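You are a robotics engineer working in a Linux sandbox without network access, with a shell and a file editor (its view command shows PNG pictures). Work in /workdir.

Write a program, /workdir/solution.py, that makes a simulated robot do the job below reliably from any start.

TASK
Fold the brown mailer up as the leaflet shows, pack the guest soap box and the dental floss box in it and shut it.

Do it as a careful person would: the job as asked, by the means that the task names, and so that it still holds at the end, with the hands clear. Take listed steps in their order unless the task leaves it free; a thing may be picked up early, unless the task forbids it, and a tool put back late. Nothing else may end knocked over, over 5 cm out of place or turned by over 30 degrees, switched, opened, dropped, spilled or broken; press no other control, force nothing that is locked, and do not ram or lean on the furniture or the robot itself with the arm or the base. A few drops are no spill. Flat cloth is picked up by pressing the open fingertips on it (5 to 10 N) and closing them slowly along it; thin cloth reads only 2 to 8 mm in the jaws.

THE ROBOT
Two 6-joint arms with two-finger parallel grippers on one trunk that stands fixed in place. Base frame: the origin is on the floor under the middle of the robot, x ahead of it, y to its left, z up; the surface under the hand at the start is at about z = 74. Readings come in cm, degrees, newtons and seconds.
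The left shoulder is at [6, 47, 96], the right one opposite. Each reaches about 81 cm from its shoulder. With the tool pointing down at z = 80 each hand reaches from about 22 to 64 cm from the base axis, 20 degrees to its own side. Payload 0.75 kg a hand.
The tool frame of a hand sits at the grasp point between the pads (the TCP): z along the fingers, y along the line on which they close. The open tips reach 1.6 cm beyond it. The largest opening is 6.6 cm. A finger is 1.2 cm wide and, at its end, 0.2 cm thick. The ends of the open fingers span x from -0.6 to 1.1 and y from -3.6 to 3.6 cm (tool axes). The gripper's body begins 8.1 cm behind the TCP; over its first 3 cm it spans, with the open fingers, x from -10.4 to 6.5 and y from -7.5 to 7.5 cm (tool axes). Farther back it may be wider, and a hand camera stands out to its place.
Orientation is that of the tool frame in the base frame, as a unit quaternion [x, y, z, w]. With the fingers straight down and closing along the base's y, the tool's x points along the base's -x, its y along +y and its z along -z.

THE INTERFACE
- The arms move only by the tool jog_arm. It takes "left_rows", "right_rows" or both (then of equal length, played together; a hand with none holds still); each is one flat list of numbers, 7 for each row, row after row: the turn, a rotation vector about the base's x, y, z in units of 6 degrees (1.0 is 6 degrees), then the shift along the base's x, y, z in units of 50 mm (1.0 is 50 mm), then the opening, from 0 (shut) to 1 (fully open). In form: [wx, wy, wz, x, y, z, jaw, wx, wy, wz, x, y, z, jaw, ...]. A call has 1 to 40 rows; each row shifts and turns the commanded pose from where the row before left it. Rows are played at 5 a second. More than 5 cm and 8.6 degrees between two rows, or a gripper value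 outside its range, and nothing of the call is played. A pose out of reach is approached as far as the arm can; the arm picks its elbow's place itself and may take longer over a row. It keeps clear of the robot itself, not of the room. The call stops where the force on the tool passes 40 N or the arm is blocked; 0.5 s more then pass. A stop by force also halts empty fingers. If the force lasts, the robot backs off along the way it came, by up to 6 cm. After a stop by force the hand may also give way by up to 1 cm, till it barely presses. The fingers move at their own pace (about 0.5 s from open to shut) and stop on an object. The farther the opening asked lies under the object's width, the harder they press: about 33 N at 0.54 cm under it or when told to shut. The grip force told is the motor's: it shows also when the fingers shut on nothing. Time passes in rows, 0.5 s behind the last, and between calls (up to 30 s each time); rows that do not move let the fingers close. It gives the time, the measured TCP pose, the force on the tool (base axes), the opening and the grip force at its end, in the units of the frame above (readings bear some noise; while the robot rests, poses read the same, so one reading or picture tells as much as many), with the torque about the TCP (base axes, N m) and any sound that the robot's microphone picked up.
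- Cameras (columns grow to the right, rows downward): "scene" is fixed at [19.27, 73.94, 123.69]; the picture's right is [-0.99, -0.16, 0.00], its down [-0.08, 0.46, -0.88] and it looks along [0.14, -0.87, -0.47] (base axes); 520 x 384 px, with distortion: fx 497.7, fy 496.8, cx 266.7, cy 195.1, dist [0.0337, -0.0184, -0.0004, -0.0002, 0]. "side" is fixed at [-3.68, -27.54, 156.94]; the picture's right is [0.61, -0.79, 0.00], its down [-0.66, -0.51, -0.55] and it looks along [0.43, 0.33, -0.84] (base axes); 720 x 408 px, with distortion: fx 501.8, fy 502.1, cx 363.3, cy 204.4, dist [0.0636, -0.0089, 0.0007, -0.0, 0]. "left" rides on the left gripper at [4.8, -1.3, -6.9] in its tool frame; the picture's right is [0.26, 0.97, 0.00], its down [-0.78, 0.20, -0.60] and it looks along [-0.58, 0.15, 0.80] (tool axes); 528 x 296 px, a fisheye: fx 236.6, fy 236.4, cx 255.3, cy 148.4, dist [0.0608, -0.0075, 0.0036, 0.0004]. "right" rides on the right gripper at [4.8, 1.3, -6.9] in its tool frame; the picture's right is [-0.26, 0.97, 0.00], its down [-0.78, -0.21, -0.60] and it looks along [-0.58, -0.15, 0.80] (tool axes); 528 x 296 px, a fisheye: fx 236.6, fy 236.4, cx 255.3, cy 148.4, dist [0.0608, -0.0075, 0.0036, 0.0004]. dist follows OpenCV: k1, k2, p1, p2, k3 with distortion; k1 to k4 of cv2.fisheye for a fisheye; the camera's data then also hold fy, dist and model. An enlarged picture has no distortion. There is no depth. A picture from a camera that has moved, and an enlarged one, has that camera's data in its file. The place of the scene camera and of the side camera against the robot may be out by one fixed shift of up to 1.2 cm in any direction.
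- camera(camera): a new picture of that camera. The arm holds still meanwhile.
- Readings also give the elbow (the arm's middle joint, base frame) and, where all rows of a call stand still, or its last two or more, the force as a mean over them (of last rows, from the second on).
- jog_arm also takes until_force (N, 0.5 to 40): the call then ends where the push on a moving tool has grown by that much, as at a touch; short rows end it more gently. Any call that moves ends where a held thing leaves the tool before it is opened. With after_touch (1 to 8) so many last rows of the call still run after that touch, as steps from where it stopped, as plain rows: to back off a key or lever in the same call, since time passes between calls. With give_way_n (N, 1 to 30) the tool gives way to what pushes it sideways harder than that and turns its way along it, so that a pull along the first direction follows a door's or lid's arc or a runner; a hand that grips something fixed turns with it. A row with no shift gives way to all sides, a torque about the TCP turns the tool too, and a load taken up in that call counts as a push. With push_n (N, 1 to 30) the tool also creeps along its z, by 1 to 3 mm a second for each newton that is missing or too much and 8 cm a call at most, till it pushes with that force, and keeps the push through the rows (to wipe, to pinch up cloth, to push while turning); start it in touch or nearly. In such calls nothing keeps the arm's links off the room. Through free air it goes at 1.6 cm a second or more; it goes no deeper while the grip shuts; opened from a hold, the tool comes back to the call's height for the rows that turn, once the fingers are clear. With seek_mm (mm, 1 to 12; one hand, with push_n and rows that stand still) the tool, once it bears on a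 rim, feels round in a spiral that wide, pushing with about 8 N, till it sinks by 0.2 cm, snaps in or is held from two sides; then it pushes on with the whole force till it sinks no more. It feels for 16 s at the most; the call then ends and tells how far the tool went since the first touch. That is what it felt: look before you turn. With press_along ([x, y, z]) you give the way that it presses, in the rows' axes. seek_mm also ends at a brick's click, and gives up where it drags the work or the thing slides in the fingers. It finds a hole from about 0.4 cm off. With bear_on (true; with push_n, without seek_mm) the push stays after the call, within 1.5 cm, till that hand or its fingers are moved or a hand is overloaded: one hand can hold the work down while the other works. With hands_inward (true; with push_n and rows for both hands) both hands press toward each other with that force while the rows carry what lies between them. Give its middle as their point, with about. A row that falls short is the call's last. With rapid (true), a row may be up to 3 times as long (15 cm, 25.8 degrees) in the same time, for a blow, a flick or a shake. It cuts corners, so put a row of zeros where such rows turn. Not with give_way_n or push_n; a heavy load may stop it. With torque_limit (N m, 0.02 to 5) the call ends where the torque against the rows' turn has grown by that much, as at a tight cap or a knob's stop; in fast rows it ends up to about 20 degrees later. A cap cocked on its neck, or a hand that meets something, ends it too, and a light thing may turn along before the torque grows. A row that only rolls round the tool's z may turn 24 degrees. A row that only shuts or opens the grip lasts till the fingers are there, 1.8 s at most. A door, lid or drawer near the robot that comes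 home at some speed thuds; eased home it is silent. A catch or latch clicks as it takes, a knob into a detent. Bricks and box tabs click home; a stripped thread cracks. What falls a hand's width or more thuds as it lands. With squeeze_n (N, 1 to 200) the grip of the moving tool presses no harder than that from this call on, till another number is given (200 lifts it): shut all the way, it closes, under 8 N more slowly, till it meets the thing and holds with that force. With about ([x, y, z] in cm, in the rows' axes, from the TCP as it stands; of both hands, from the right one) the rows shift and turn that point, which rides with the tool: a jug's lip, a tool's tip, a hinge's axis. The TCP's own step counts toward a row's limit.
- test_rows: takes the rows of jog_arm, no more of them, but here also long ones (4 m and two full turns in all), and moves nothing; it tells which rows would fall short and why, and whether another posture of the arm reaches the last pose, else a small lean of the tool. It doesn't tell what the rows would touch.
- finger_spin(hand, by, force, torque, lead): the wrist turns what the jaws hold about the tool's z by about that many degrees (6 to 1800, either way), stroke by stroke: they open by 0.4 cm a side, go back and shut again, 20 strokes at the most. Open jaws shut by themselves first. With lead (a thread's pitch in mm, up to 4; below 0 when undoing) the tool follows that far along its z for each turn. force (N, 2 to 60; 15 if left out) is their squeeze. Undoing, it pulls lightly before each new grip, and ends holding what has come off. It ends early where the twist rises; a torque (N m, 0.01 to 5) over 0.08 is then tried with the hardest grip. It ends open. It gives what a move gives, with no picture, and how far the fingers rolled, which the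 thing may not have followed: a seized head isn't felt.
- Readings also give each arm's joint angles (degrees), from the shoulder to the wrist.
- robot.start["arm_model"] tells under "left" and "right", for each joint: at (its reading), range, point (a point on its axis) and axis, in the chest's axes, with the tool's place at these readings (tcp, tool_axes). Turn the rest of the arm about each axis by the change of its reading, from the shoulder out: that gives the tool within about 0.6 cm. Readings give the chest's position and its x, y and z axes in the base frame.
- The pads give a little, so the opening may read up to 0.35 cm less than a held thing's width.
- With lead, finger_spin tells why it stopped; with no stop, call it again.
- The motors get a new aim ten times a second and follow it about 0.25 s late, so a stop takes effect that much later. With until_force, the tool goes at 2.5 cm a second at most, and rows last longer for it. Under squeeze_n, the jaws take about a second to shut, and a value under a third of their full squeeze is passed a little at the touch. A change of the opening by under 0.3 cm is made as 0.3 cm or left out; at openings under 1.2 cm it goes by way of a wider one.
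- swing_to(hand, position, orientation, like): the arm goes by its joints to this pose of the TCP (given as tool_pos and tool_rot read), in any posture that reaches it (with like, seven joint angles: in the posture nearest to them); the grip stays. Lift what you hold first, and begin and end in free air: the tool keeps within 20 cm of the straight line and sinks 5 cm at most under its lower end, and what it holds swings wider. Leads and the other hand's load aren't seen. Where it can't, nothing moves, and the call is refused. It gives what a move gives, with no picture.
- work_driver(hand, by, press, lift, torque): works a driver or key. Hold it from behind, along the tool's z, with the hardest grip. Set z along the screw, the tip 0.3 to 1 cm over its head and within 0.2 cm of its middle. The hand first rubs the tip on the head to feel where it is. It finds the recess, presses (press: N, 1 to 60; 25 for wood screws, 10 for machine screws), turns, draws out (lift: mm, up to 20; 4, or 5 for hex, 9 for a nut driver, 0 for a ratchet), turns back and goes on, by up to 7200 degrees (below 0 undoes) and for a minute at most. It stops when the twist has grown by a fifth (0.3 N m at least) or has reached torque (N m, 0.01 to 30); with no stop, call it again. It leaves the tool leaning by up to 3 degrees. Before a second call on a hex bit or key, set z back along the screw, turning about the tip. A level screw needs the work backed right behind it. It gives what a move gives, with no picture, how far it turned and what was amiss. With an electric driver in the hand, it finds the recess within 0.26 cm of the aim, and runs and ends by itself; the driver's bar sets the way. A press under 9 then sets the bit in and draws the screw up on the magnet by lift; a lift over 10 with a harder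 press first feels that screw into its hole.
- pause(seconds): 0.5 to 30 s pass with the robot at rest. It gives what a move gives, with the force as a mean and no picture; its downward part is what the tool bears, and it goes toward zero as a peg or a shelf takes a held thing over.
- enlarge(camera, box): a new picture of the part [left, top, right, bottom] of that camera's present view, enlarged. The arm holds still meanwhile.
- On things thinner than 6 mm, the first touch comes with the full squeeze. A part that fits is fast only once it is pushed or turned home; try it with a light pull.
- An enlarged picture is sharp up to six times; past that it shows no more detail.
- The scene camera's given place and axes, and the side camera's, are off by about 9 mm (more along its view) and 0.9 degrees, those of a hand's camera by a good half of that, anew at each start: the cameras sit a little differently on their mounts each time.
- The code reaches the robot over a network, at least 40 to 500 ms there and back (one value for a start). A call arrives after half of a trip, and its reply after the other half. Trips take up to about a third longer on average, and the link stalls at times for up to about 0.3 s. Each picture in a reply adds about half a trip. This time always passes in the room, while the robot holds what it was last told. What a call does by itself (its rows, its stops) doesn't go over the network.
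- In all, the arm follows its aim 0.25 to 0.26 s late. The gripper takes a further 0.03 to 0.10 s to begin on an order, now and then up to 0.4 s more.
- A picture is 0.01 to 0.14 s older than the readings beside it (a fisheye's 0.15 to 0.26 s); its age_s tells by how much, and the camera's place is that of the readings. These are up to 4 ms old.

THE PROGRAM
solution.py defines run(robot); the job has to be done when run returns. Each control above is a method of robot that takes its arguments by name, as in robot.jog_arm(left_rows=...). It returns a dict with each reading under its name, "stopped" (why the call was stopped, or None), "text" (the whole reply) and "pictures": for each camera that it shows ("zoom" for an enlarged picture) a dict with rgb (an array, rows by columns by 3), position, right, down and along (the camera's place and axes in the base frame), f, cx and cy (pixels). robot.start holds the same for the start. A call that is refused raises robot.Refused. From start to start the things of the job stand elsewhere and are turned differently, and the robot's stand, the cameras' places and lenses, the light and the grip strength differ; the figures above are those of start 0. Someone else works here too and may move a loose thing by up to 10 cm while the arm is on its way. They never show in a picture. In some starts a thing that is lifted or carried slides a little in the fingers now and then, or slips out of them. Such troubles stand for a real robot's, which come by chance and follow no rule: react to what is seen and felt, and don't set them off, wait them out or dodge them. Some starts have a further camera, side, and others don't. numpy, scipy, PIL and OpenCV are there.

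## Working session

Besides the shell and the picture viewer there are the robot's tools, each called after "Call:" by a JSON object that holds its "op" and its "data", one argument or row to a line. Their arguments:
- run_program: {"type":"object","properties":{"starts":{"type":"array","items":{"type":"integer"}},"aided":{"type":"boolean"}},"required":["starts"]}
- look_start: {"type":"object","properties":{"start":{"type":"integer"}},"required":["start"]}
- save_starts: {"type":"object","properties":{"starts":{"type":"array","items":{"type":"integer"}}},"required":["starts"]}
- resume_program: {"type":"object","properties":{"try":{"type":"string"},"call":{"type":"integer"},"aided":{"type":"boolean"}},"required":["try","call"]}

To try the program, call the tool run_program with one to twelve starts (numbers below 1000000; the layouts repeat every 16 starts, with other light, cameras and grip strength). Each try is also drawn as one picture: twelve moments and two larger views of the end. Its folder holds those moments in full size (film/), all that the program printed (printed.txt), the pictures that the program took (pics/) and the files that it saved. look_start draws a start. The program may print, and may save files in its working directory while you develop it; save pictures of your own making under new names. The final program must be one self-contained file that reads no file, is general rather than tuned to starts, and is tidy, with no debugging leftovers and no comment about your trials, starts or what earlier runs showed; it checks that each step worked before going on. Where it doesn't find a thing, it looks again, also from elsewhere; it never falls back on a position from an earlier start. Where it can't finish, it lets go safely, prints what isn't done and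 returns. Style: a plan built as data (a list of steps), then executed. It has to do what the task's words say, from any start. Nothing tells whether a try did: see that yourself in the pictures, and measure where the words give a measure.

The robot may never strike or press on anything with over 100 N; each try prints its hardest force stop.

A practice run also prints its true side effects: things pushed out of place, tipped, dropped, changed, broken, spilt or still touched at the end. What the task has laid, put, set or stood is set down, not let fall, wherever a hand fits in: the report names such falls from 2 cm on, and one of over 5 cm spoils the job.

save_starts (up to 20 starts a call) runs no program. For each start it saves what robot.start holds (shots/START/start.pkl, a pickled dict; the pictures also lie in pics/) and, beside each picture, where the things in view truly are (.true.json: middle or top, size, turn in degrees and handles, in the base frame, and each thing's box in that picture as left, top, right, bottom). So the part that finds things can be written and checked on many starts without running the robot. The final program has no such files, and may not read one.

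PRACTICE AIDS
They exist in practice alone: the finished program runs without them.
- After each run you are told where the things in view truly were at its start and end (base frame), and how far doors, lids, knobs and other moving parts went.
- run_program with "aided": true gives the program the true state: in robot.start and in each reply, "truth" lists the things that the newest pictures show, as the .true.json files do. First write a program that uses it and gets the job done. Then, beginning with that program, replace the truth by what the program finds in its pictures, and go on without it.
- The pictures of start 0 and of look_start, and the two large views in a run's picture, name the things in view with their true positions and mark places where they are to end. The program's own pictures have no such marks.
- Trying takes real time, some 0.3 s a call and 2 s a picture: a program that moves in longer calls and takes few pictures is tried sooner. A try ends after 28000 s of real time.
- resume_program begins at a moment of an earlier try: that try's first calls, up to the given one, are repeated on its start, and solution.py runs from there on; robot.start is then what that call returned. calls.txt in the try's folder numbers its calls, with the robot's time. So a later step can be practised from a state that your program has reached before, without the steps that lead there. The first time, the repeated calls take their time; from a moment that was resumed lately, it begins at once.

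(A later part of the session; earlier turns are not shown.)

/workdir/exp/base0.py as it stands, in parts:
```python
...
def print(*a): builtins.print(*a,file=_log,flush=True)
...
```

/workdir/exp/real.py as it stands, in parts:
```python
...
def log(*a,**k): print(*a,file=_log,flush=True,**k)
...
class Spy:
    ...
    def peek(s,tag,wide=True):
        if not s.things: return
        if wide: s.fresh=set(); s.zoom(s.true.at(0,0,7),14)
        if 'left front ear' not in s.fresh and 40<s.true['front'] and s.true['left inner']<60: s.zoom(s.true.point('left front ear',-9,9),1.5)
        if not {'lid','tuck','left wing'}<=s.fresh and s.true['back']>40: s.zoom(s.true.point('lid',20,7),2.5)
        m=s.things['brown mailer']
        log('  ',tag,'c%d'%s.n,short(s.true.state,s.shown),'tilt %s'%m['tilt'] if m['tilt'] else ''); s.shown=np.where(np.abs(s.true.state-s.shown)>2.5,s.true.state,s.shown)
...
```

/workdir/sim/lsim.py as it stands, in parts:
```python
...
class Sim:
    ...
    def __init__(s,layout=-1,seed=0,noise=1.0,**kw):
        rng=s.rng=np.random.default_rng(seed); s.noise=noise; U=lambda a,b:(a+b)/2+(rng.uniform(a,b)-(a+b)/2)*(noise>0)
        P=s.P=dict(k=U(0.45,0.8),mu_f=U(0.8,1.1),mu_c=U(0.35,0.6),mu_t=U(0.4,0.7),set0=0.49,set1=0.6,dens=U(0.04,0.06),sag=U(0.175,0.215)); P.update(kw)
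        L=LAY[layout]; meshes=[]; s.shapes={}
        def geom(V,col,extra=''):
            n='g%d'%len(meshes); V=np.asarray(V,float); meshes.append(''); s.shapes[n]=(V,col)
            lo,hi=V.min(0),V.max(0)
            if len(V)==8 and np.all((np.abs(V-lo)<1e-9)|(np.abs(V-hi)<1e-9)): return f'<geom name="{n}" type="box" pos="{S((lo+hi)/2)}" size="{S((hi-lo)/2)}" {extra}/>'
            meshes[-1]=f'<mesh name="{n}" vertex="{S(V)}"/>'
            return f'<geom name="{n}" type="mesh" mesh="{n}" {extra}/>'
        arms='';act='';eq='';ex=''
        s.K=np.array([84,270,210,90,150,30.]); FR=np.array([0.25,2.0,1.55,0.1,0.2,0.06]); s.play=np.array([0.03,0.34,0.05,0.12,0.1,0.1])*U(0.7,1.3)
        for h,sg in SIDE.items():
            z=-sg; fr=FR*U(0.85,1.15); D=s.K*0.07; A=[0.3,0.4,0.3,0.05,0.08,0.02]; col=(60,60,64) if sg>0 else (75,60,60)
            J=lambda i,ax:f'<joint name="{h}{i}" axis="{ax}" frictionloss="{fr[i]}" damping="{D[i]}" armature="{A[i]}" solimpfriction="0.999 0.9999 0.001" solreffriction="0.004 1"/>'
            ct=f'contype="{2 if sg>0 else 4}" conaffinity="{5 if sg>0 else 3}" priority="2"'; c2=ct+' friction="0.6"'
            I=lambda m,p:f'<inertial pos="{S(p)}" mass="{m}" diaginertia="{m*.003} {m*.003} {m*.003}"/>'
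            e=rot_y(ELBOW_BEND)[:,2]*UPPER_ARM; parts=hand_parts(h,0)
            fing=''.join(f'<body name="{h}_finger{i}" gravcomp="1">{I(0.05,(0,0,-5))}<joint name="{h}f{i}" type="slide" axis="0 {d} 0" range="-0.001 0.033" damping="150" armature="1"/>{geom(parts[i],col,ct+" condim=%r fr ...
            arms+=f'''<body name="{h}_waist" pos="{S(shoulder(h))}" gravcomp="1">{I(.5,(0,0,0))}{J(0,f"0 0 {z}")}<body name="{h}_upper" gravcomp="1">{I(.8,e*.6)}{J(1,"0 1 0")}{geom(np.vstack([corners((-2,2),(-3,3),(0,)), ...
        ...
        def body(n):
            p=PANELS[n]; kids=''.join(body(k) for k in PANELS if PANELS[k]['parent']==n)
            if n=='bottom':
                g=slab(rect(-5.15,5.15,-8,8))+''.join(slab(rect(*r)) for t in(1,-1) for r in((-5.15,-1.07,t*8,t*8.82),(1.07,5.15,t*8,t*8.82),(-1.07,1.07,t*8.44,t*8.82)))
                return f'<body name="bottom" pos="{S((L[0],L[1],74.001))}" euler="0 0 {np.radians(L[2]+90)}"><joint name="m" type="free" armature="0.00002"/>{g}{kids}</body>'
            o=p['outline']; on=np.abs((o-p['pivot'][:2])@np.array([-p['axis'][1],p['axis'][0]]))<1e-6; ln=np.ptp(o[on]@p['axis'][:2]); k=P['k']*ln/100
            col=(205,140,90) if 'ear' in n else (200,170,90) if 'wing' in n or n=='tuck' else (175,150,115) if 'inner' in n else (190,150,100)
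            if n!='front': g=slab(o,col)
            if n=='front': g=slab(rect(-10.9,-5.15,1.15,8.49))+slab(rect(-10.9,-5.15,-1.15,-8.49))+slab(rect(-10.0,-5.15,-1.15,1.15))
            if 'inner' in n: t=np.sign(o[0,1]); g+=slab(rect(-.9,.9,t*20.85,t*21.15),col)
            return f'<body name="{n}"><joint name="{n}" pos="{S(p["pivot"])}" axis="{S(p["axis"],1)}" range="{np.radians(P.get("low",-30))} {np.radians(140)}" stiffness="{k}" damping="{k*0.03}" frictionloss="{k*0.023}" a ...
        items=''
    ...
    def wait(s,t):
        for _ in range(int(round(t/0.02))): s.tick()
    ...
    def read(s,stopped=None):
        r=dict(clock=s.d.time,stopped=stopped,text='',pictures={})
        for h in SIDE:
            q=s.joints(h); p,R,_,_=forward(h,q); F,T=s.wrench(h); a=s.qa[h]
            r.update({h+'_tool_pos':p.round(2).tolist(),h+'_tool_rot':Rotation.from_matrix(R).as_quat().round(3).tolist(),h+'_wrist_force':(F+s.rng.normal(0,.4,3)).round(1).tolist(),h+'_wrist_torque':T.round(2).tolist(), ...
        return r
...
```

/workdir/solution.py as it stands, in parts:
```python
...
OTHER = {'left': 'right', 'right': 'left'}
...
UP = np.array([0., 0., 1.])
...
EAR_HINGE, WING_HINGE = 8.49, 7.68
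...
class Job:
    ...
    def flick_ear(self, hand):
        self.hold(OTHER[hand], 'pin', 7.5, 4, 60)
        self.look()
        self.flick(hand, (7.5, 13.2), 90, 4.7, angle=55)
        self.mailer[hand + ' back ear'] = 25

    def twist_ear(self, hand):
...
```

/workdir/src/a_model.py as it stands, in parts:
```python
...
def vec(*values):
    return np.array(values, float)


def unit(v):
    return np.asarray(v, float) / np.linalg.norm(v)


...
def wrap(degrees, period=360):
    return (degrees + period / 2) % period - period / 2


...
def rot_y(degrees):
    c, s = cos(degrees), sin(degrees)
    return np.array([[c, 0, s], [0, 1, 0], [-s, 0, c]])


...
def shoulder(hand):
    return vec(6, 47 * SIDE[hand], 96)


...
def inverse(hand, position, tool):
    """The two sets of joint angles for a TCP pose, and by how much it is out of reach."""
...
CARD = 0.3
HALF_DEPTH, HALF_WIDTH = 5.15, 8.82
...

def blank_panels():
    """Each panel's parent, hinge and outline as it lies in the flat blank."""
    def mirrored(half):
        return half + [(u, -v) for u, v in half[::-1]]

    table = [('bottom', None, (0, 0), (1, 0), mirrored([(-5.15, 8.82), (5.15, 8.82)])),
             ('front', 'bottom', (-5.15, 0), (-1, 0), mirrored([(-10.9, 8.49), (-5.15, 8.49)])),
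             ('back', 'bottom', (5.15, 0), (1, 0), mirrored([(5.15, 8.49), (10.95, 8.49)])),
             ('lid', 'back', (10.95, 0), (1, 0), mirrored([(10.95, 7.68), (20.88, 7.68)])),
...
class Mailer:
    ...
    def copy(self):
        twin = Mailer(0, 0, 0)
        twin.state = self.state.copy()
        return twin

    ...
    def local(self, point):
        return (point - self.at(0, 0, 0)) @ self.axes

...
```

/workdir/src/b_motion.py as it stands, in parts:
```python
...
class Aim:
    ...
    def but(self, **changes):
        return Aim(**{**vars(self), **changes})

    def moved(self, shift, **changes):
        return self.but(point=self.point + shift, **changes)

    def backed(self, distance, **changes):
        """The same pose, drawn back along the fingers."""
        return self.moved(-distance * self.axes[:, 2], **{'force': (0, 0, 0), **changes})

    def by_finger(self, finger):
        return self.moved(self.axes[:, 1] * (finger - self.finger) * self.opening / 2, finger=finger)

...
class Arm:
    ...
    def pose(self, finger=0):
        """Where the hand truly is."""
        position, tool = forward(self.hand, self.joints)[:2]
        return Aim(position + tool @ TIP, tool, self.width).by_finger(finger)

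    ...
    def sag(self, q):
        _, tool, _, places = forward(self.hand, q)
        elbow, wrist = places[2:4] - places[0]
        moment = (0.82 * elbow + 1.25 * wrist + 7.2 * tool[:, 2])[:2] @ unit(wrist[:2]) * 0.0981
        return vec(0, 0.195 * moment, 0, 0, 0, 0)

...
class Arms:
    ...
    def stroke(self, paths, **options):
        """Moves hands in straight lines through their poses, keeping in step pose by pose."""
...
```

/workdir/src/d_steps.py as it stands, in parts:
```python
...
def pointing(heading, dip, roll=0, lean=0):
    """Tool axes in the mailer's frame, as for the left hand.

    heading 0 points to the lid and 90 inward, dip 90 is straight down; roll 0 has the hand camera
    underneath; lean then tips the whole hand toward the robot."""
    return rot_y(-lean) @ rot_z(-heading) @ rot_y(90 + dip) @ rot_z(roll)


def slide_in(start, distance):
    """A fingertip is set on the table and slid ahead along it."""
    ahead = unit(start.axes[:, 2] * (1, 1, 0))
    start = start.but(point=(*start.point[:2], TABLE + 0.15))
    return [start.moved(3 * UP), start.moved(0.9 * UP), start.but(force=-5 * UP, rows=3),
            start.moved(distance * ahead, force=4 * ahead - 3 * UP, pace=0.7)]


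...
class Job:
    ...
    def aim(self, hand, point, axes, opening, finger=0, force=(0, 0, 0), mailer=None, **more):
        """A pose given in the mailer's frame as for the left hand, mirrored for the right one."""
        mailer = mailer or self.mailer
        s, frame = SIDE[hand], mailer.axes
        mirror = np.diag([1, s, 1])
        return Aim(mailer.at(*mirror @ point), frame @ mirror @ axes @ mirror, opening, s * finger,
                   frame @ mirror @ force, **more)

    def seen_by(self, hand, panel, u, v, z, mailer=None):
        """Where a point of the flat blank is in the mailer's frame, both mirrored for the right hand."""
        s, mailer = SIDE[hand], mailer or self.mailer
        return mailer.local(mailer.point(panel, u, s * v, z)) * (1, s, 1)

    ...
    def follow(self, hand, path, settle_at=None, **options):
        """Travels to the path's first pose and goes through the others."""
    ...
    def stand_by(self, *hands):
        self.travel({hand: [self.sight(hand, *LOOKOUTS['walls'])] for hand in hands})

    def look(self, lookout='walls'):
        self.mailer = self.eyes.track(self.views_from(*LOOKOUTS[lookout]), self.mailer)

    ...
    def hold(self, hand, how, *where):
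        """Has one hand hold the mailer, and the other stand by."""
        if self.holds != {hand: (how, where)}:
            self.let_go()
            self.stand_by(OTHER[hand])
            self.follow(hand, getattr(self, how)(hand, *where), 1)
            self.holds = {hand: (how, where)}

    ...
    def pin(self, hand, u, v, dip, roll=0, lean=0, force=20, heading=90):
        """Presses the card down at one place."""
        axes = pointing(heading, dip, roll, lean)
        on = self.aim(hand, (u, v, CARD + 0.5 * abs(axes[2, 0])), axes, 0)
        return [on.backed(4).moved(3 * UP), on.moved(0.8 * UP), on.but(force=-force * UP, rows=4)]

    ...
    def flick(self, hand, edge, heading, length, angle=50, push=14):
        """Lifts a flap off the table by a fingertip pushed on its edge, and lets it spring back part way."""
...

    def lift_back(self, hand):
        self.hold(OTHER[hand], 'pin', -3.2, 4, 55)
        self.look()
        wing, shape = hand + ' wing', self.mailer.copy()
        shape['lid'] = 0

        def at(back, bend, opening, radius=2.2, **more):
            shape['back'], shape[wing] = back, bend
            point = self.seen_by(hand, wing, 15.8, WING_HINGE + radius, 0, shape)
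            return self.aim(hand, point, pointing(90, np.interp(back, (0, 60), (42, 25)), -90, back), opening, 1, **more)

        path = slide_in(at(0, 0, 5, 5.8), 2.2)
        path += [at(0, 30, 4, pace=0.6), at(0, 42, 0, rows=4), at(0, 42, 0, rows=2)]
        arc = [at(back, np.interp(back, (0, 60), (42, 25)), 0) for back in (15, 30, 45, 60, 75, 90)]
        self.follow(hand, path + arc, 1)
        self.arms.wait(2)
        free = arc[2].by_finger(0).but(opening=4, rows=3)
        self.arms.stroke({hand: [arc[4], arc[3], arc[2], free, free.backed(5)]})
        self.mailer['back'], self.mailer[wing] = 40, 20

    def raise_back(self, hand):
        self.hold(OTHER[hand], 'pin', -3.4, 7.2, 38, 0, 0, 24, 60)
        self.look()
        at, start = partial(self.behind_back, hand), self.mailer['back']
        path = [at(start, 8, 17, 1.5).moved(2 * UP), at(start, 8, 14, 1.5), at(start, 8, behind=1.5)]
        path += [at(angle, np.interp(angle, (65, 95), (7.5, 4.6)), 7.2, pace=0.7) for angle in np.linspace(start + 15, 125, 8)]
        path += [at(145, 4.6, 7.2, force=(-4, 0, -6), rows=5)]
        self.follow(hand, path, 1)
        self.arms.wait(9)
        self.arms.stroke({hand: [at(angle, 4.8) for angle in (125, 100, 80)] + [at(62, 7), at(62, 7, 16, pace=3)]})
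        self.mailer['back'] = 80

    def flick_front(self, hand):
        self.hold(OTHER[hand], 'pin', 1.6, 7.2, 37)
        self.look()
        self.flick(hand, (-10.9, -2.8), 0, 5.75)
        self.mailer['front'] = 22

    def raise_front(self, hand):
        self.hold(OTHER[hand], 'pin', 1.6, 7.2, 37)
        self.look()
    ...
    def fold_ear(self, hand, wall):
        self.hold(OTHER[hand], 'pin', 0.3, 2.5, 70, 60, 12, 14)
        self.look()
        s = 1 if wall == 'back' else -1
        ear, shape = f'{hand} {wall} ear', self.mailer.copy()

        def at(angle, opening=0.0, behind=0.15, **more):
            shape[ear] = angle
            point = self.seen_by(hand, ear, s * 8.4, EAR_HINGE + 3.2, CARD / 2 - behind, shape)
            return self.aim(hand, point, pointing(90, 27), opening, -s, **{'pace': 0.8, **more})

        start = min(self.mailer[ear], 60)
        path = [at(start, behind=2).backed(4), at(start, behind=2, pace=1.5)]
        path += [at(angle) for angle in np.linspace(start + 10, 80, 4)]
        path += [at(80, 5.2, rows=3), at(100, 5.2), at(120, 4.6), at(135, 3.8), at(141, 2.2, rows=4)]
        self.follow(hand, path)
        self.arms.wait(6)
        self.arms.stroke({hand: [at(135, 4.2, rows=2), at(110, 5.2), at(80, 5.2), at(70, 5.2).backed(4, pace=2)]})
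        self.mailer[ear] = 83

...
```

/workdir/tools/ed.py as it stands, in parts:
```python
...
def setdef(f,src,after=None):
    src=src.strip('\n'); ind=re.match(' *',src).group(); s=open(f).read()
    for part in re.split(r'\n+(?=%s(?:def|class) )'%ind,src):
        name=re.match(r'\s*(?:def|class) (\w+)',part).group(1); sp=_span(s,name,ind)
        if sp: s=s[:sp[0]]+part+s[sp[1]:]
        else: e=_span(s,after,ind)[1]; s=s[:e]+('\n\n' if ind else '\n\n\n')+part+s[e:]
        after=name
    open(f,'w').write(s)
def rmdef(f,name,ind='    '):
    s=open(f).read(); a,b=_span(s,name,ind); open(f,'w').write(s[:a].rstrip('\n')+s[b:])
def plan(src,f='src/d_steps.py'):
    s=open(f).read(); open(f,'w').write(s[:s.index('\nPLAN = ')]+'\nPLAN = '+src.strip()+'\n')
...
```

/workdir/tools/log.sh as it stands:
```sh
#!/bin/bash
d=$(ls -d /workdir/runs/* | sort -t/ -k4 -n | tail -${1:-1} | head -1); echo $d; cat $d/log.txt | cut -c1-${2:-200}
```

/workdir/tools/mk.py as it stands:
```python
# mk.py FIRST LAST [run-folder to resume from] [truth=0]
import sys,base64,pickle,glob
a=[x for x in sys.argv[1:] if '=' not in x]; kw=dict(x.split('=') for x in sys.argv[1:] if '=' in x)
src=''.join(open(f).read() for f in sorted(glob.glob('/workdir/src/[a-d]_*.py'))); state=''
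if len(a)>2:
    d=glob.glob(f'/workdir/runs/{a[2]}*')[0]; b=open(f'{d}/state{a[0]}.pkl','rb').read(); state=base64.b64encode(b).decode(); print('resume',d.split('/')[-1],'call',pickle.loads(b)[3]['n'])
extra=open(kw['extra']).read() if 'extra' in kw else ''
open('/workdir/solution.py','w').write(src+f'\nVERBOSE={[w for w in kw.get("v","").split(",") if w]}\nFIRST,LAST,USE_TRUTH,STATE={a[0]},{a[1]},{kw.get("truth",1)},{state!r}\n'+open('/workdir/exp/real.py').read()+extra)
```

```bash
cd /workdir && for r in 011 012; do cat runs/$r*/log.txt runs/$r*/printed.txt 2>/dev/null | grep "tip" | cut -c1-120; done; cat exp/e5.py | cut -c1-200 | head -20
```

```text
hold r tip [-0.34 -1.5   0.53] cmd [-0.36 -1.81 -0.59] F [-5.0, -9.0, 16.0] w 0.0
push l tip [ 1.56 14.65  5.21] cmd [ 0.   11.11  4.  ] F [-3.6, 18.4, 13.0] w 0.0
push l tip [0.22 9.99 4.12] cmd [0.  8.8 4. ] F [-2.2, 3.7, -0.1] w 0.0
push l tip [0.36 7.57 4.75] cmd [0.   6.55 4.2 ] F [-3.8, 5.0, 2.3] w 0.0
push l tip [1.01 6.91 3.55] cmd [-0.    4.9   2.55] F [-7.2, 14.5, 10.7] w 0.0
push l tip [0.58 6.81 3.35] cmd [0.   4.9  2.55] F [-8.8, 19.6, 17.1] w 0.0
push l tip [0.59 6.67 3.36] cmd [0.   4.9  2.55] F [-9.1, 20.7, 17.2] w 0.0
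push l tip [0.56 6.68 3.29] cmd [0.   4.9  2.55] F [-8.9, 19.9, 16.6] w 0.0
push l tip [1.04 6.8  3.09] cmd [1.04 6.8  3.09] F [6.5, -3.5, -0.4] w 0.0
push l tip [-1.03  8.31  3.65] cmd [0.   8.02 4.73] F [0.6, -0.3, -5.2] w 0.0
def run(robot):
    x=X(robot); b=x.b; rng=np.random.default_rng(1); data=[]
    def rec(tag,pic=True):
        d=dict(tag=tag,r={k:v for k,v in b.r.items() if k not in('pictures','truth')},cmd=dict(b.cmd),pics={})
        if pic:
            for h in SIDE:
                p=dict(b.cam(h)); p['rgb']=cv2.imencode('.png',p['rgb'])[1]; d['pics'][h]=p
        d['M']=b.th['brown mailer']; data.append(d)
    rec('start',False)
    def both(p,az,el,roll,j=1,**kw):
        w={}
        for h,s in SIDE.items():
            z=dirv(-s*az,el); R=Rot.align_vectors([z],[[0,0,-1]])[0].as_matrix()@frame([0,0,-1],[0,1,0])@rz(np.radians(s*roll))
            P=np.array([x.o[0]+p[0],x.o[1]*0.5+s*p[1],74+p[2]]); w[h]=[(P-R@TIP,R,j),(None,None,j,1)]
        b.go(**w,**kw)
    L=[((3,14,16),90,90,0),((3,14,10),90,75,0),((3,14,6),90,60,0),((3,16,6),110,50,0),((3,16,12),110,50,40),((3,16,12),110,50,80),((6,14,8),110,70,80),
       ((6,16,8),90,90,80),((0,18,14),90,90,40),((0,18,6),90,90,-40),((4,18,12),90,90,-90),((4,15,8),90,75,-90),((8,15,14),150,70,-130),((8,15,9),170,60,-60),((8,15,14),170,60,0),((6,14,14),0,70,0),((
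    for a in L: both(*a,step=3,turn=8.5); rec('free')
    for el in(80,60):
        both((0,13,3),90,el,0,0); rec('free')
```

```bash
cd /workdir && tools/e <<'EOF'
setdef(D,'''    def flick_ear(self, hand):
        self.hold(OTHER[hand], 'pin', 7.5, 4, 60)
        self.look()
        self.flick(hand, (7.5, 13.2), 90, 4.7)
        self.mailer[hand + ' back ear'] = 14
''',after='flick_wing')
setdef(D,'''    def twist_ear(self, hand):
        self.hold(OTHER[hand], 'pin', -3.2, 5, 50)
        self.look()
        ear, shape = hand + ' back ear', self.mailer.copy()

        def at(back, bend, opening, radius=2.2, **more):
            shape['back'], shape[ear] = back, bend
            point = self.seen_by(hand, ear, 8, EAR_HINGE + radius, 0, shape)
            return self.aim(hand, point, pointing(90, 42, -90, back), opening, 1, **more)

        path = slide_in(at(0, 0, 5, 5.6), 2.2) + [at(0, 30, 4, pace=0.6), at(0, 42, 0, rows=4), at(0, 42, 0, rows=2)]
        self.follow(hand, path + [at(back, 42, 0) for back in (20, 40, 58)], 1)
        self.arms.wait(2)
        self.arms.stroke({hand: [at(45, 42, 0), at(28, 42, 0), at(28, 20, 5, rows=3), at(28, 20, 5).backed(5)]})
        self.mailer['back'], self.mailer[ear] = 22, 20
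''',after='flick_ear')
EOF
cat > exp/x3.py <<'EOF'

PLAN=PLAN[:6]+[('twist_ear','left'),('drag',40.5,0,0),('raise_back','left'),('flick_front', 'left'), ('raise_front', 'left')]
EOF
python3 tools/mk.py 6 10 025_start1 extra=exp/x3.py v=twist,raise
```

```text
resume 025_start1 call 107
```

Call:
{"op": "resume_program", "data": {
  "try": "025_start1",
  "call": 107,
  "aided": true
}}

```text
start 1: the program ran to its end; ended at 245 s after 61 calls; force stops 0; side effects: order box front is still touched; order box right side is still touched; picture: runs/026_start1/film.png
truly, at the start (base frame, cm): brown mailer middle [32.8, 1.0, 74.1], turned -114.0 degrees; guest soap box middle [45.9, 35.8, 74.9], turned 141.0 degrees; brown mailer inside top [33.2, 0.8, 74.3], turned -114.0 degrees; dental floss box middle [29.4, -27.3, 74.8], turned 27.0 degrees; brown mailer left front ear middle [30.0, 14.0, 74.1], turned to -0.0 degrees (shut 90.0, open 0.0); brown mailer left outer wall middle [37.7, 11.7, 74.1], turned to -0.0 degrees (shut 90.0, open 0.0); brown mailer right wall top middle [26.6, -12.7, 74.1], turned to -0.0 degrees (shut 90.0, open 0.0); brown mailer left wall top middle [39.0, 14.6, 74.1], turned to -0.0 degrees (shut 90.0, open 0.0); brown mailer right inner wall middle [25.3, -15.5, 74.1], turned to -0.0 degrees (shut 90.0, open 0.0); brown mailer right outer wall middle [27.9, -9.7, 74.1], turned to -0.0 degrees (shut 90.0, open 0.0); brown mailer left inner wall middle [40.3, 17.5, 74.1], turned to -0.0 degrees (shut 90.0, open 0.0); brown mailer right front ear middle [21.1, -5.5, 74.1], turned to -0.0 degrees (shut 90.0, open 0.0); brown mailer right back ear middle [35.5, -12.1, 74.1], turned to 0.0 degrees (shut 90.0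, open 0.0); brown mailer front wall middle [25.5, 4.3, 74.1], turned to 0.0 degrees (shut 90.0, open 0.0); brown mailer left back ear middle [44.4, 7.5, 74.1], turned to 0.0 degrees (shut 90.0, open 0.0); brown mailer right lid wing middle [43.3, -14.6, 74.1], turned to 0.0 degrees (shut 90.0, open 0.0)
truly, at the end (base frame, cm): brown mailer middle [34.3, -0.9, 74.2], turned -61.0 degrees; guest soap box middle [45.9, 35.8, 74.9], turned 141.0 degrees; brown mailer inside top [34.6, -0.7, 74.3], turned -61.0 degrees; dental floss box middle [29.4, -27.3, 74.8], turned 27.0 degrees; brown mailer front wall middle [27.2, -4.7, 74.1], turned to -0.0 degrees (shut 90.0, open 0.0); brown mailer right outer wall middle [39.9, -11.1, 74.2], turned to 0.6 degrees (shut 90.0, open 0.0); brown mailer right back ear middle [45.5, -6.8, 76.3], turned to 17.9 degrees (shut 90.0, open 0.0); brown mailer right wall top middle [41.5, -14.0, 74.2], turned to 0.7 degrees (shut 90.0, open 0.0); brown mailer right inner wall middle [43.0, -16.6, 74.9], turned to 12.9 degrees (shut 90.0, open 0.0); brown mailer right front ear middle [32.5, -14.1, 74.4], turned to 5.5 degrees (shut 90.0, open 0.0); brown mailer back wall middle [40.9, 2.8, 75.8], turned to 34.8 degrees (shut 90.0, open 0.0); brown mailer right lid wing middle [51.3, -2.7, 80.4], turned to 0.1 degrees (shut 90.0, open 0.0); brown mailer left front ear middle [22.1, 4.7, 74.2], turned to 0.1 degrees (shut 90.0, open 0.0); brown mailer lid middle [46.5, 5.9, 80.4], turned to 0.6 degrees (shut 90.0, open 0.0); brown mailer left outer wall middle [28.6, 9.4, 74.2], turned to 0.0 degrees (shut 90.0, open 0.0); brown mailer left wall top middle [27.0, 12.3, 74.2], turned to 0.3 degrees (shut 90.0, open 0.0)
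truly, parts that move: brown mailer left front ear turns from 90 (shut) to 0 (open) degrees: -0 at the start, -0 to 0.1 on the way, 0.1 at the end; brown mailer left outer wall turns from 90 (shut) to 0 (open) degrees: -0 at the start, -0 to 0.1 on the way, 0 at the end; brown mailer right wall top turns from 90 (shut) to 0 (open) degrees: -0 at the start, -0 to 0.7 on the way, 0.7 at the end; brown mailer left wall top turns from 90 (shut) to 0 (open) degrees: -0 at the start, -0 to 0.6 on the way, 0.3 at the end; brown mailer right inner wall turns from 90 (shut) to 0 (open) degrees: -0 at the start, -0 to 12.9 on the way, 12.9 at the end; brown mailer right outer wall turns from 90 (shut) to 0 (open) degrees: -0 at the start, -0 to 5.7 on the way, 0.6 at the end; brown mailer left inner wall turns from 90 (shut) to 0 (open) degrees: -0 at the start, -0 to 11.2 on the way, 11.2 at the end; brown mailer right front ear turns from 90 (shut) to 0 (open) degrees: -0 at the start, -0 to 5.6 on the way, 5.5 at the end
```

```bash
cd /workdir && tools/log.sh 1 | grep -v "^      r aim"
```

```text
/workdir/runs/026_start1
6 ('twist_ear', 'left') t=146 call 108
      l aim [-2.5   7.1   8.55] d [-0.35 -0.01 -0.22] F [ 5. -6. -4.] 0.0
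   look c118 M 33.1 -0.4 -6.0 | lbe=13 li=11 rbe=18 ri=13 
      err M -0.1 0.3 -0.5 | ri=-8
      l aim [ 8.   14.09  1.05] d [-0.28  0.11  0.17] F [-6.  3.  4.] 5.0
      l aim [ 8.   14.09  1.05] d [ 0.03 -0.03 -0.  ] F [-6.  2.  4.] 5.0
      l aim [ 5.51 10.23  3.29] d [ 0.05 -0.1   0.12] F [ 1. -1.  5.] 0.19
   wait c125 M 33.0 -0.3 -6.0 | back=56 lbe=41 
      l aim [ 5.81 14.32  4.98] d [-0.07  0.06 -0.2 ] F [ 6. -5. -6.] 5.05
7 ('drag', 40.5, 0, 0) t=176 call 127
   look c132 M 33.0 -0.5 -6.0 | back=25 lbe=19 
      err M -0.2 0.1 -0.1 | 
8 ('raise_back', 'left') t=189 call 135
   look c143 M 39.6 -0.1 -1.0 | back=23 
      err M -0.0 0.1 -0.5 | 
      l aim [13.11 14.    1.87] d [0.01 0.08 0.16] F [-8.  3.  4.] 6.59
      l aim [1.47 7.2  2.91] d [-0.2   0.73 -0.71] F [3. 2. 6.] 6.59
   wait c149 M 36.5 0.6 18.0 | back=70 lw=4 
      l aim [ 8.57 16.    6.26] d [-0.14  0.18 -0.11] F [ 8. -4. -6.] 6.59
9 ('flick_front', 'left') t=224 call 151
   look c161 M 34.3 -0.9 29.0 | back=35 rfe=6 
      err M 6.1 2.2 -32.1 | front=10 back=44 rfe=-5
   TXT call 166 left hand out of reach, approached as far as the arm can: row 1 (row 1: the arm would meet the robot's body; short by 0.7 cm and 0.0 degrees)
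  File "solution.py", line 424, in play
    raise Bumped('a pose was out of reach')
<run_path>.Bumped: a pose was out of reach
```

```bash
cd /workdir && cat > exp/x4.py <<'EOF'

def tang(job,hand,tag):
    a=job.arms[hand]; qc=min(inverse(hand,*a.command)[0],key=lambda q:np.abs(wrap(q-a.reading)).sum()); dq=wrap(qc+a.sag(a.reading)-a.reading)
    p=a.pose(a.aim.finger).point; d=(p-shoulder(hand))*(1,1,0); r=unit(d); Bm=np.stack([r,np.cross(UP,r),UP],1)
    log(tag,'tip',job.mailer.local(p),'r',r[:2],'R%.0f'%np.linalg.norm(d),'dq',dq[:3],'F',(a.force@Bm).round(1),a.width)
def ident(self):
    self.hold('right','pin',-2.8,0.5,60,0,0,24); self.look(); at=partial(self.behind_back,'left'); start=23
    self.follow('left',[at(start, 8, 17, 1.5).moved(2 * UP), at(start, 8, 14, 1.5), at(start, 8, behind=1.5),at(40,7.5),at(55,7)],1)
    for a in (65,80,90,80,90,70,40):
        self.arms.stroke({'left':[at(a,4.6,7.2)]}); tang(self,'left',a); self.arms.robot.peek('')
    self.arms.stroke({'left':[at(35,7),at(35,7,17)]}); self.stand_by('left')
    on=self.arms['right'].aim.but(force=-15*UP); r=unit((on.point-shoulder('right'))*(1,1,0)); t=np.cross(UP,r)
    for s in (0,3,6,0,-3,-6,3):
        self.arms.stroke({'right':[on.moved(s*t,rows=4)]}); tang(self,'right',s)
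Job.ident=ident
PLAN=PLAN[:8]+[('ident',)]
EOF
python3 tools/mk.py 8 8 026_start1 extra=exp/x4.py
```

```text
resume 026_start1 call 135
```

Call:
{"op": "resume_program", "data": {
  "try": "026_start1",
  "call": 135,
  "aided": true
}}

```text
start 1: the program ran to its end; ended at 231 s after 46 calls; force stops 0; side effects: order box is still touched; picture: runs/027_start1/film.png
truly, at the start (base frame, cm): brown mailer middle [32.8, 1.0, 74.1], turned -114.0 degrees; guest soap box middle [45.9, 35.8, 74.9], turned 141.0 degrees; brown mailer inside top [33.2, 0.8, 74.3], turned -114.0 degrees; dental floss box middle [29.4, -27.3, 74.8], turned 27.0 degrees; brown mailer left front ear middle [30.0, 14.0, 74.1], turned to -0.0 degrees (shut 90.0, open 0.0); brown mailer left outer wall middle [37.7, 11.7, 74.1], turned to -0.0 degrees (shut 90.0, open 0.0); brown mailer right wall top middle [26.6, -12.7, 74.1], turned to -0.0 degrees (shut 90.0, open 0.0); brown mailer left wall top middle [39.0, 14.6, 74.1], turned to -0.0 degrees (shut 90.0, open 0.0); brown mailer right inner wall middle [25.3, -15.5, 74.1], turned to -0.0 degrees (shut 90.0, open 0.0); brown mailer right outer wall middle [27.9, -9.7, 74.1], turned to -0.0 degrees (shut 90.0, open 0.0); brown mailer left inner wall middle [40.3, 17.5, 74.1], turned to -0.0 degrees (shut 90.0, open 0.0); brown mailer right front ear middle [21.1, -5.5, 74.1], turned to -0.0 degrees (shut 90.0, open 0.0); brown mailer right back ear middle [35.5, -12.1, 74.1], turned to 0.0 degrees (shut 90.0, open 0.0); brown mailer front wall middle [25.5, 4.3, 74.1], turned to 0.0 degrees (shut 90.0, open 0.0); brown mailer left back ear middle [44.4, 7.5, 74.1], turned to 0.0 degrees (shut 90.0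, open 0.0); brown mailer right lid wing middle [43.3, -14.6, 74.1], turned to 0.0 degrees (shut 90.0, open 0.0)
truly, at the end (base frame, cm): brown mailer middle [39.6, 0.5, 74.1], turned -91.0 degrees; guest soap box middle [45.9, 35.8, 74.9], turned 141.0 degrees; brown mailer inside top [40.0, 0.5, 74.3], turned -91.0 degrees; dental floss box middle [29.4, -27.3, 74.8], turned 27.0 degrees; brown mailer front wall middle [31.6, 0.7, 74.2], turned to 0.1 degrees (shut 90.0, open 0.0); brown mailer back wall middle [47.3, 0.3, 75.6], turned to 30.8 degrees (shut 90.0, open 0.0); brown mailer right outer wall middle [39.3, -11.2, 74.2], turned to 0.0 degrees (shut 90.0, open 0.0); brown mailer right front ear middle [31.5, -10.0, 74.2], turned to 0.0 degrees (shut 90.0, open 0.0); brown mailer right back ear middle [46.5, -10.3, 76.1], turned to 17.6 degrees (shut 90.0, open 0.0); brown mailer left front ear middle [32.0, 11.4, 74.2], turned to 0.0 degrees (shut 90.0, open 0.0); brown mailer left outer wall middle [39.9, 12.3, 74.2], turned to 0.0 degrees (shut 90.0, open 0.0); brown mailer right wall top middle [39.3, -14.5, 74.2], turned to 0.7 degrees (shut 90.0, open 0.0); brown mailer left back ear middle [47.0, 11.0, 76.2], turned to 19.2 degrees (shut 90.0, open 0.0); brown mailer left inner wall middle [40.0, 18.6, 74.7], turned to 11.1 degrees (shut 90.0, open 0.0); brown mailer left wall top middle [40.0, 15.5, 74.2], turned to 0.5 degrees (shut 90.0, open 0.0); brown mailer right inner wall middle [39.2, -17.5, 74.8], turned to 12.9 degrees (shut 90.0, open 0.0)
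truly, parts that move: brown mailer left front ear turns from 90 (shut) to 0 (open) degrees: -0 at the start, -0 to -0 on the way, 0 at the end; brown mailer left outer wall turns from 90 (shut) to 0 (open) degrees: -0 at the start, -0 to 0.1 on the way, 0 at the end; brown mailer right wall top turns from 90 (shut) to 0 (open) degrees: -0 at the start, -0 to 0.7 on the way, 0.7 at the end; brown mailer left wall top turns from 90 (shut) to 0 (open) degrees: -0 at the start, -0 to 0.6 on the way, 0.5 at the end; brown mailer right inner wall turns from 90 (shut) to 0 (open) degrees: -0 at the start, -0 to 12.9 on the way, 12.9 at the end; brown mailer right outer wall turns from 90 (shut) to 0 (open) degrees: -0 at the start, -0 to 0.7 on the way, 0 at the end; brown mailer left inner wall turns from 90 (shut) to 0 (open) degrees: -0 at the start, -0 to 11.2 on the way, 11.1 at the end; brown mailer right front ear turns from 90 (shut) to 0 (open) degrees: -0 at the start, -0 to -0 on the way, 0 at the end
```

```bash
cd /workdir && tools/log.sh 1 | grep -v "^      r aim"
```

```text
/workdir/runs/027_start1
8 ('ident',) t=189 call 136
   look c145 M 39.7 -0.1 -1.0 | back=23 lbe=19 li=11 rbe=18 ri=13 
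      err M -0.1 0.1 -0.3 | 
65 tip [8.22 7.68 5.07] r [ 0.73 -0.69] R58 dq [ 0.92  0.54 -0.1 ] F [ 7.9  4.  -3.3] 6.59
    c152 M 39.7 0.0 -1.0 | back=61 lw=3 
80 tip [7.26 8.09 4.62] r [ 0.72 -0.69] R57 dq [ 1.42 -0.47  0.36] F [ 9.7  4.9 -6.1] 6.59
    c155 M 39.7 0.0 -1.0 | back=67 
90 tip [6.51 8.1  4.87] r [ 0.72 -0.7 ] R56 dq [ 1.44 -0.26  0.07] F [ 9.2  5.3 -6.4] 6.59
    c158 M 39.7 0.0 -1.0 | back=76 
80 tip [6.9  7.86 4.66] r [ 0.72 -0.7 ] R57 dq [ 0.86  1.23 -0.71] F [-6.3 -0.1  3.5] 6.59
    c161 M 39.7 0.0 -1.0 | back=70 
90 tip [6.31 7.85 4.83] r [ 0.71 -0.7 ] R56 dq [ 1.04 -0.23  0.15] F [ 9.9  4.9 -5.9] 6.59
    c164 M 39.7 0.0 -1.0 | back=78 
70 tip [7.45 7.75 4.28] r [ 0.72 -0.69] R57 dq [ 0.67  1.06 -0.76] F [-6.5 -0.1  3.2] 6.59
    c167 M 39.7 0.0 -1.0 | back=63 
40 tip [8.94 7.34 2.96] r [ 0.73 -0.68] R58 dq [ 0.08  1.24 -1.04] F [-7.8 -2.5  4.2] 6.59
    c170 M 39.7 0.0 -1.0 | back=43 
0 tip [-1.81 -0.5   0.68] r [0.56 0.83] R56 dq [0.23 2.98 0.52] F [-7.9  0.3 21.5] 0.0
3 tip [-2.19 -0.36  0.75] r [0.56 0.83] R56 dq [2.75 1.89 0.98] F [ 6.5 -7.  11.1] 0.0
6 tip [-4.89  1.39  0.76] r [0.51 0.86] R56 dq [2.55 1.97 0.99] F [ 3.2 -5.9 11.4] 0.0
0 tip [-5.    1.34  0.72] r [0.51 0.86] R56 dq [-3.4   3.02  0.39] F [-5.8  8.3 19.3] 0.0
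-3 tip [-2.53 -0.04  0.7 ] r [0.55 0.83] R56 dq [-3.61  2.92  0.66] F [-8.   8.4 19.3] 0.0
-6 tip [ 0.06 -1.5   0.67] r [0.59 0.8 ] R57 dq [-3.62  2.94  0.5 ] F [-7.7  8.1 19.2] 0.0
3 tip [-2.33 -0.34  0.74] r [0.56 0.83] R56 dq [2.7  1.92 0.91] F [ 5.2 -5.3 12.5] 0.0
   end c181 M 39.6 0.5 -1.0 | back=31 
```

```bash
cd /workdir && sed -i 's/k=U(0.45,0.8)/k=U(1.2,1.8)/; s/mu_t=U(0.4,0.7)/mu_t=U(0.33,0.55)/; s/P.get("low",-30)/P.get("low",-5)/' sim/lsim.py && tools/e <<'EOF'
rmdef(D,'flick_wing',ind='    ')
rmdef(D,'lift_back',ind='    ')
setdef(D,'''    def pin(self, hand, place, posture, opening=0, force=22):
        """Presses the card down with both fingertips; place is that of the one nearer the lid."""
        axes = pointing(*posture)
        on = self.aim(hand, (*place, CARD + 0.5 * abs(axes[2, 0])), axes, opening, -1).by_finger(0)
        return [on.backed(4).moved(3 * UP), on.moved(0.8 * UP), on.but(force=-force * UP, rows=4)]
''')
setdef(M,'''def spring(length, degrees):
    """The moment (N cm) with which a crease of some length resists a first fold."""
    return 0.0125 * length * (degrees + 8)
''',after='blank_panels')
sub(D,"'pin', 7.5, 4, 60)","'pin', (10.3, 4), (90, 60), 5.5)")
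sub(D,"'pin', -3.2, 5, 50)","'pin', (-1, 4), (90, 52), 3)")
setdef(D,'''    def raise_back(self, hand):
        self.hold(OTHER[hand], 'pin', (-3, 7.3), (80, 38), 6.4, 24)
        self.look()
        start = self.mailer['back']

        def at(angle, radius, v=7.2, behind=0.15, push=0, **more):
            point = vec(HALF_DEPTH, v, CARD / 2) + rot_y(-angle) @ (radius, 0, -behind)
            axes = pointing(90, np.interp(angle, (0, 50, 100, 140), (34, 27, 27, 32)),
                            np.interp(angle, (10, 90, 140), (-90, -10, 15)))
            return self.aim(hand, point, axes, 6.6, 1, rot_y(-angle) @ UP * push / radius, **more)

        path = [at(start, 8, 17, 1.5).moved(2 * UP), at(start, 8, 14, 1.5), at(start, 7.5, behind=1.2)]
        path += [at(angle, np.interp(angle, (45, 80), (7, 4.8)), push=spring(17, angle), pace=0.7)
                 for angle in np.linspace(start + 15, 128, 8)]
        self.follow(hand, path + [at(142, 4.8, push=spring(17, 200), rows=5)], 1)
        self.arms.wait(9)
        self.arms.stroke({hand: [at(angle, 4.8, push=spring(17, 2 * angle - 170)) for angle in (125, 100, 80)]
                          + [at(62, 7), at(62, 7, 16, pace=3)]})
        self.mailer['back'] = 80
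''')
rmdef(D,'behind_back',ind='    ')
s=open('/workdir/src/d_steps.py').read()
s=s.replace("'pin', 1.6, 7.2, 37)","'pin', (1.6, 7.2), (90, 37))").replace("'pin', 0.3, 2.5, 70, 60, 12, 14)","'pin', (0.3, 2.5), (90, 70, 60, 12), 0, 20)")
open('/workdir/src/d_steps.py','w').write(s)
plan('''[('survey',), ('drag', 33, -2, 0), ('flick_ear', 'left'), ('twist_ear', 'left'), ('drag', 40.5, 0, 0), ('raise_back', 'left'),
        ('flick_front', 'left'), ('raise_front', 'left'),
        ('fold_ear', 'right', 'front'), ('fold_ear', 'right', 'back'), ('fold_ear', 'left', 'front'), ('fold_ear', 'left', 'back'),
        ('flick_side', 'left', 'clamp', 'front'), ('roll_side', 'left', 'clamp', 'front'),
        ('flick_side', 'right', 'clamp', 'side'), ('roll_side', 'right', 'clamp', 'side')]''')
EOF
python3 -c "
exec(''.join(open(f'/workdir/src/{f}.py').read() for f in('a_model','b_motion','c_vision','d_steps'))); print(pointing(90,40).round(2))"
export OMP_NUM_THREADS=1; python3 sim/dev.py 0 7 | cut -c1-330 | tail -14
```

```text
[[-0.    1.    0.  ]
 [ 0.64  0.   -0.77]
 [-0.77  0.   -0.64]]
     max   |     R back ear/Rf 6N@8; L back ear/Lf 5N@8
2 ('flick_ear', 'left') t=33 M 33.1 -1.8 0 | lbe=23
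     max  lbe=50 |     lid/Rf 22N@16; back/Rf 30N@16; Lf/world 18N@24; L back ear/Lf 21N@25
3 ('twist_ear', 'left') t=62 M 32.8 -1.9 -0 | back=24 lbe=23
     max  back=57 lbe=43 |     back/Rf 27N@33; lid/Rf 5N@33; bottom/Rf 28N@41; Lf/world 4N@52; L back ear/Lf 22N@53
4 ('drag', 40.5, 0, 0) t=75 M 40.3 0.1 -0 | back=23 lbe=22
     max   |     bottom/Rf 24N@63; R outer/Rf 8N@71; L outer/Lf 7N@71
5 ('raise_back', 'left') t=108 M 38.5 0.3 11 | back=53 lbe=21 lw=4
     max  back=96 lw=16 |     R outer/Rf 21N@81; bottom/Rf 23N@81; L wing/Lf 2N@90; Lf/lid 2N@92; back/Lf 11N@92; L back ear/Lf 0N@93; R back ear/Rf 4N@94; L wing/L_hand 1N@107
6 ('flick_front', 'left') t=139 M 40.4 0.7 4 | front=13 back=52 lbe=22 lw=3
     max  front=33 |     bottom/Rf 16N@109; R outer/Rf 15N@109; Lf/world 18N@130; front/Lf 14N@131
FAILED Bumped('stopped in row 22 (left hand): the force on the tool passed its limit')
7 ('raise_front', 'left') t=160 M 45.1 -0.7 -7 | front=62 back=52 lbe=22 lw=3
     max  front=102 |     bottom/Rf 17N@139; front/Lf 62N@155; STOP/stopped in row 22 (L hand): t 40N@159
```

```bash
cd /workdir && tools/e <<'EOF'
sub(D,"axes, opening, -1).by_finger(0)","axes, opening, 1).by_finger(0)")
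EOF
export OMP_NUM_THREADS=1; python3 sim/dev.py 0 5 tr=1,90,109,3 | cut -c1-330 | sed 's/) (.*) M/) M/' | tail -22
```

```text
92.6 (4.03 7.18 4.97) M 40.3 0.6 2 | back=106 lbe=23 lw=3 lo=-5 lt=4 
93.2 (4.01 7.18 4.88) M 40.3 0.6 2 | back=107 lbe=22 lo=-5 lt=4 
93.8 (3.98 7.17 4.80) M 40.3 0.6 2 | back=107 lbe=21 lo=-5 lt=4 
94.4 (3.96 7.17 4.71) M 40.2 0.6 3 | back=108 lbe=21 lo=-5 lt=4 
95.0 (3.92 7.16 4.63) M 40.2 0.7 3 | back=108 lbe=20 lo=-5 lt=4 
95.6 (3.89 7.16 4.55) M 40.2 0.7 3 | back=109 lbe=19 lo=-5 lt=4 
96.2 (3.87 7.15 4.49) M 40.2 0.7 3 | back=110 lbe=18 lo=-5 lt=4 
96.8 (3.87 7.15 4.42) M 40.1 0.7 3 | back=110 lbe=17 lo=-5 lt=4 
97.4 (3.88 7.15 4.34) M 40.1 0.7 3 | back=110 lbe=17 lo=-4 lt=4 
98.0 (3.87 7.14 4.27) M 40.1 0.7 3 | back=110 lbe=16 lo=-4 lt=4 
98.6 (3.87 7.14 4.19) M 40.1 0.7 3 | back=111 lbe=15 lo=-4 lt=3 
99.2 (3.89 7.13 4.12) M 40.0 0.7 4 | back=111 lbe=14 lo=-4 lt=3 
99.8 (3.90 7.13 4.06) M 40.0 0.7 4 | back=111 lbe=13 lo=-3 lt=3 
100.4 (3.91 7.12 3.99) M 40.0 0.8 4 | back=111 lbe=12 lo=-3 
101.0 (3.90 7.12 3.92) M 39.9 0.8 4 | back=111 lbe=12 lo=-3 
101.6 (3.87 7.12 3.83) M 39.9 0.8 4 | back=112 lbe=10 
102.2 (3.18 7.12 3.27) M 39.9 0.8 4 | back=126 
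102.8 (4.27 7.10 3.76) M 39.8 0.9 5 | back=107 lbe=6 
103.4 (6.17 6.34 4.64) M 39.7 0.9 5 | back=80 lbe=23 
104.0 (8.13 6.08 5.39) M 39.7 0.9 5 | back=66 lbe=23 
104.6 (9.80 8.26 5.95) M 39.7 0.9 5 | back=65 lbe=23 
105.2 (10.77 14.88 6.14) M 39.7 0.9 5 | back=65 lbe=23 
```

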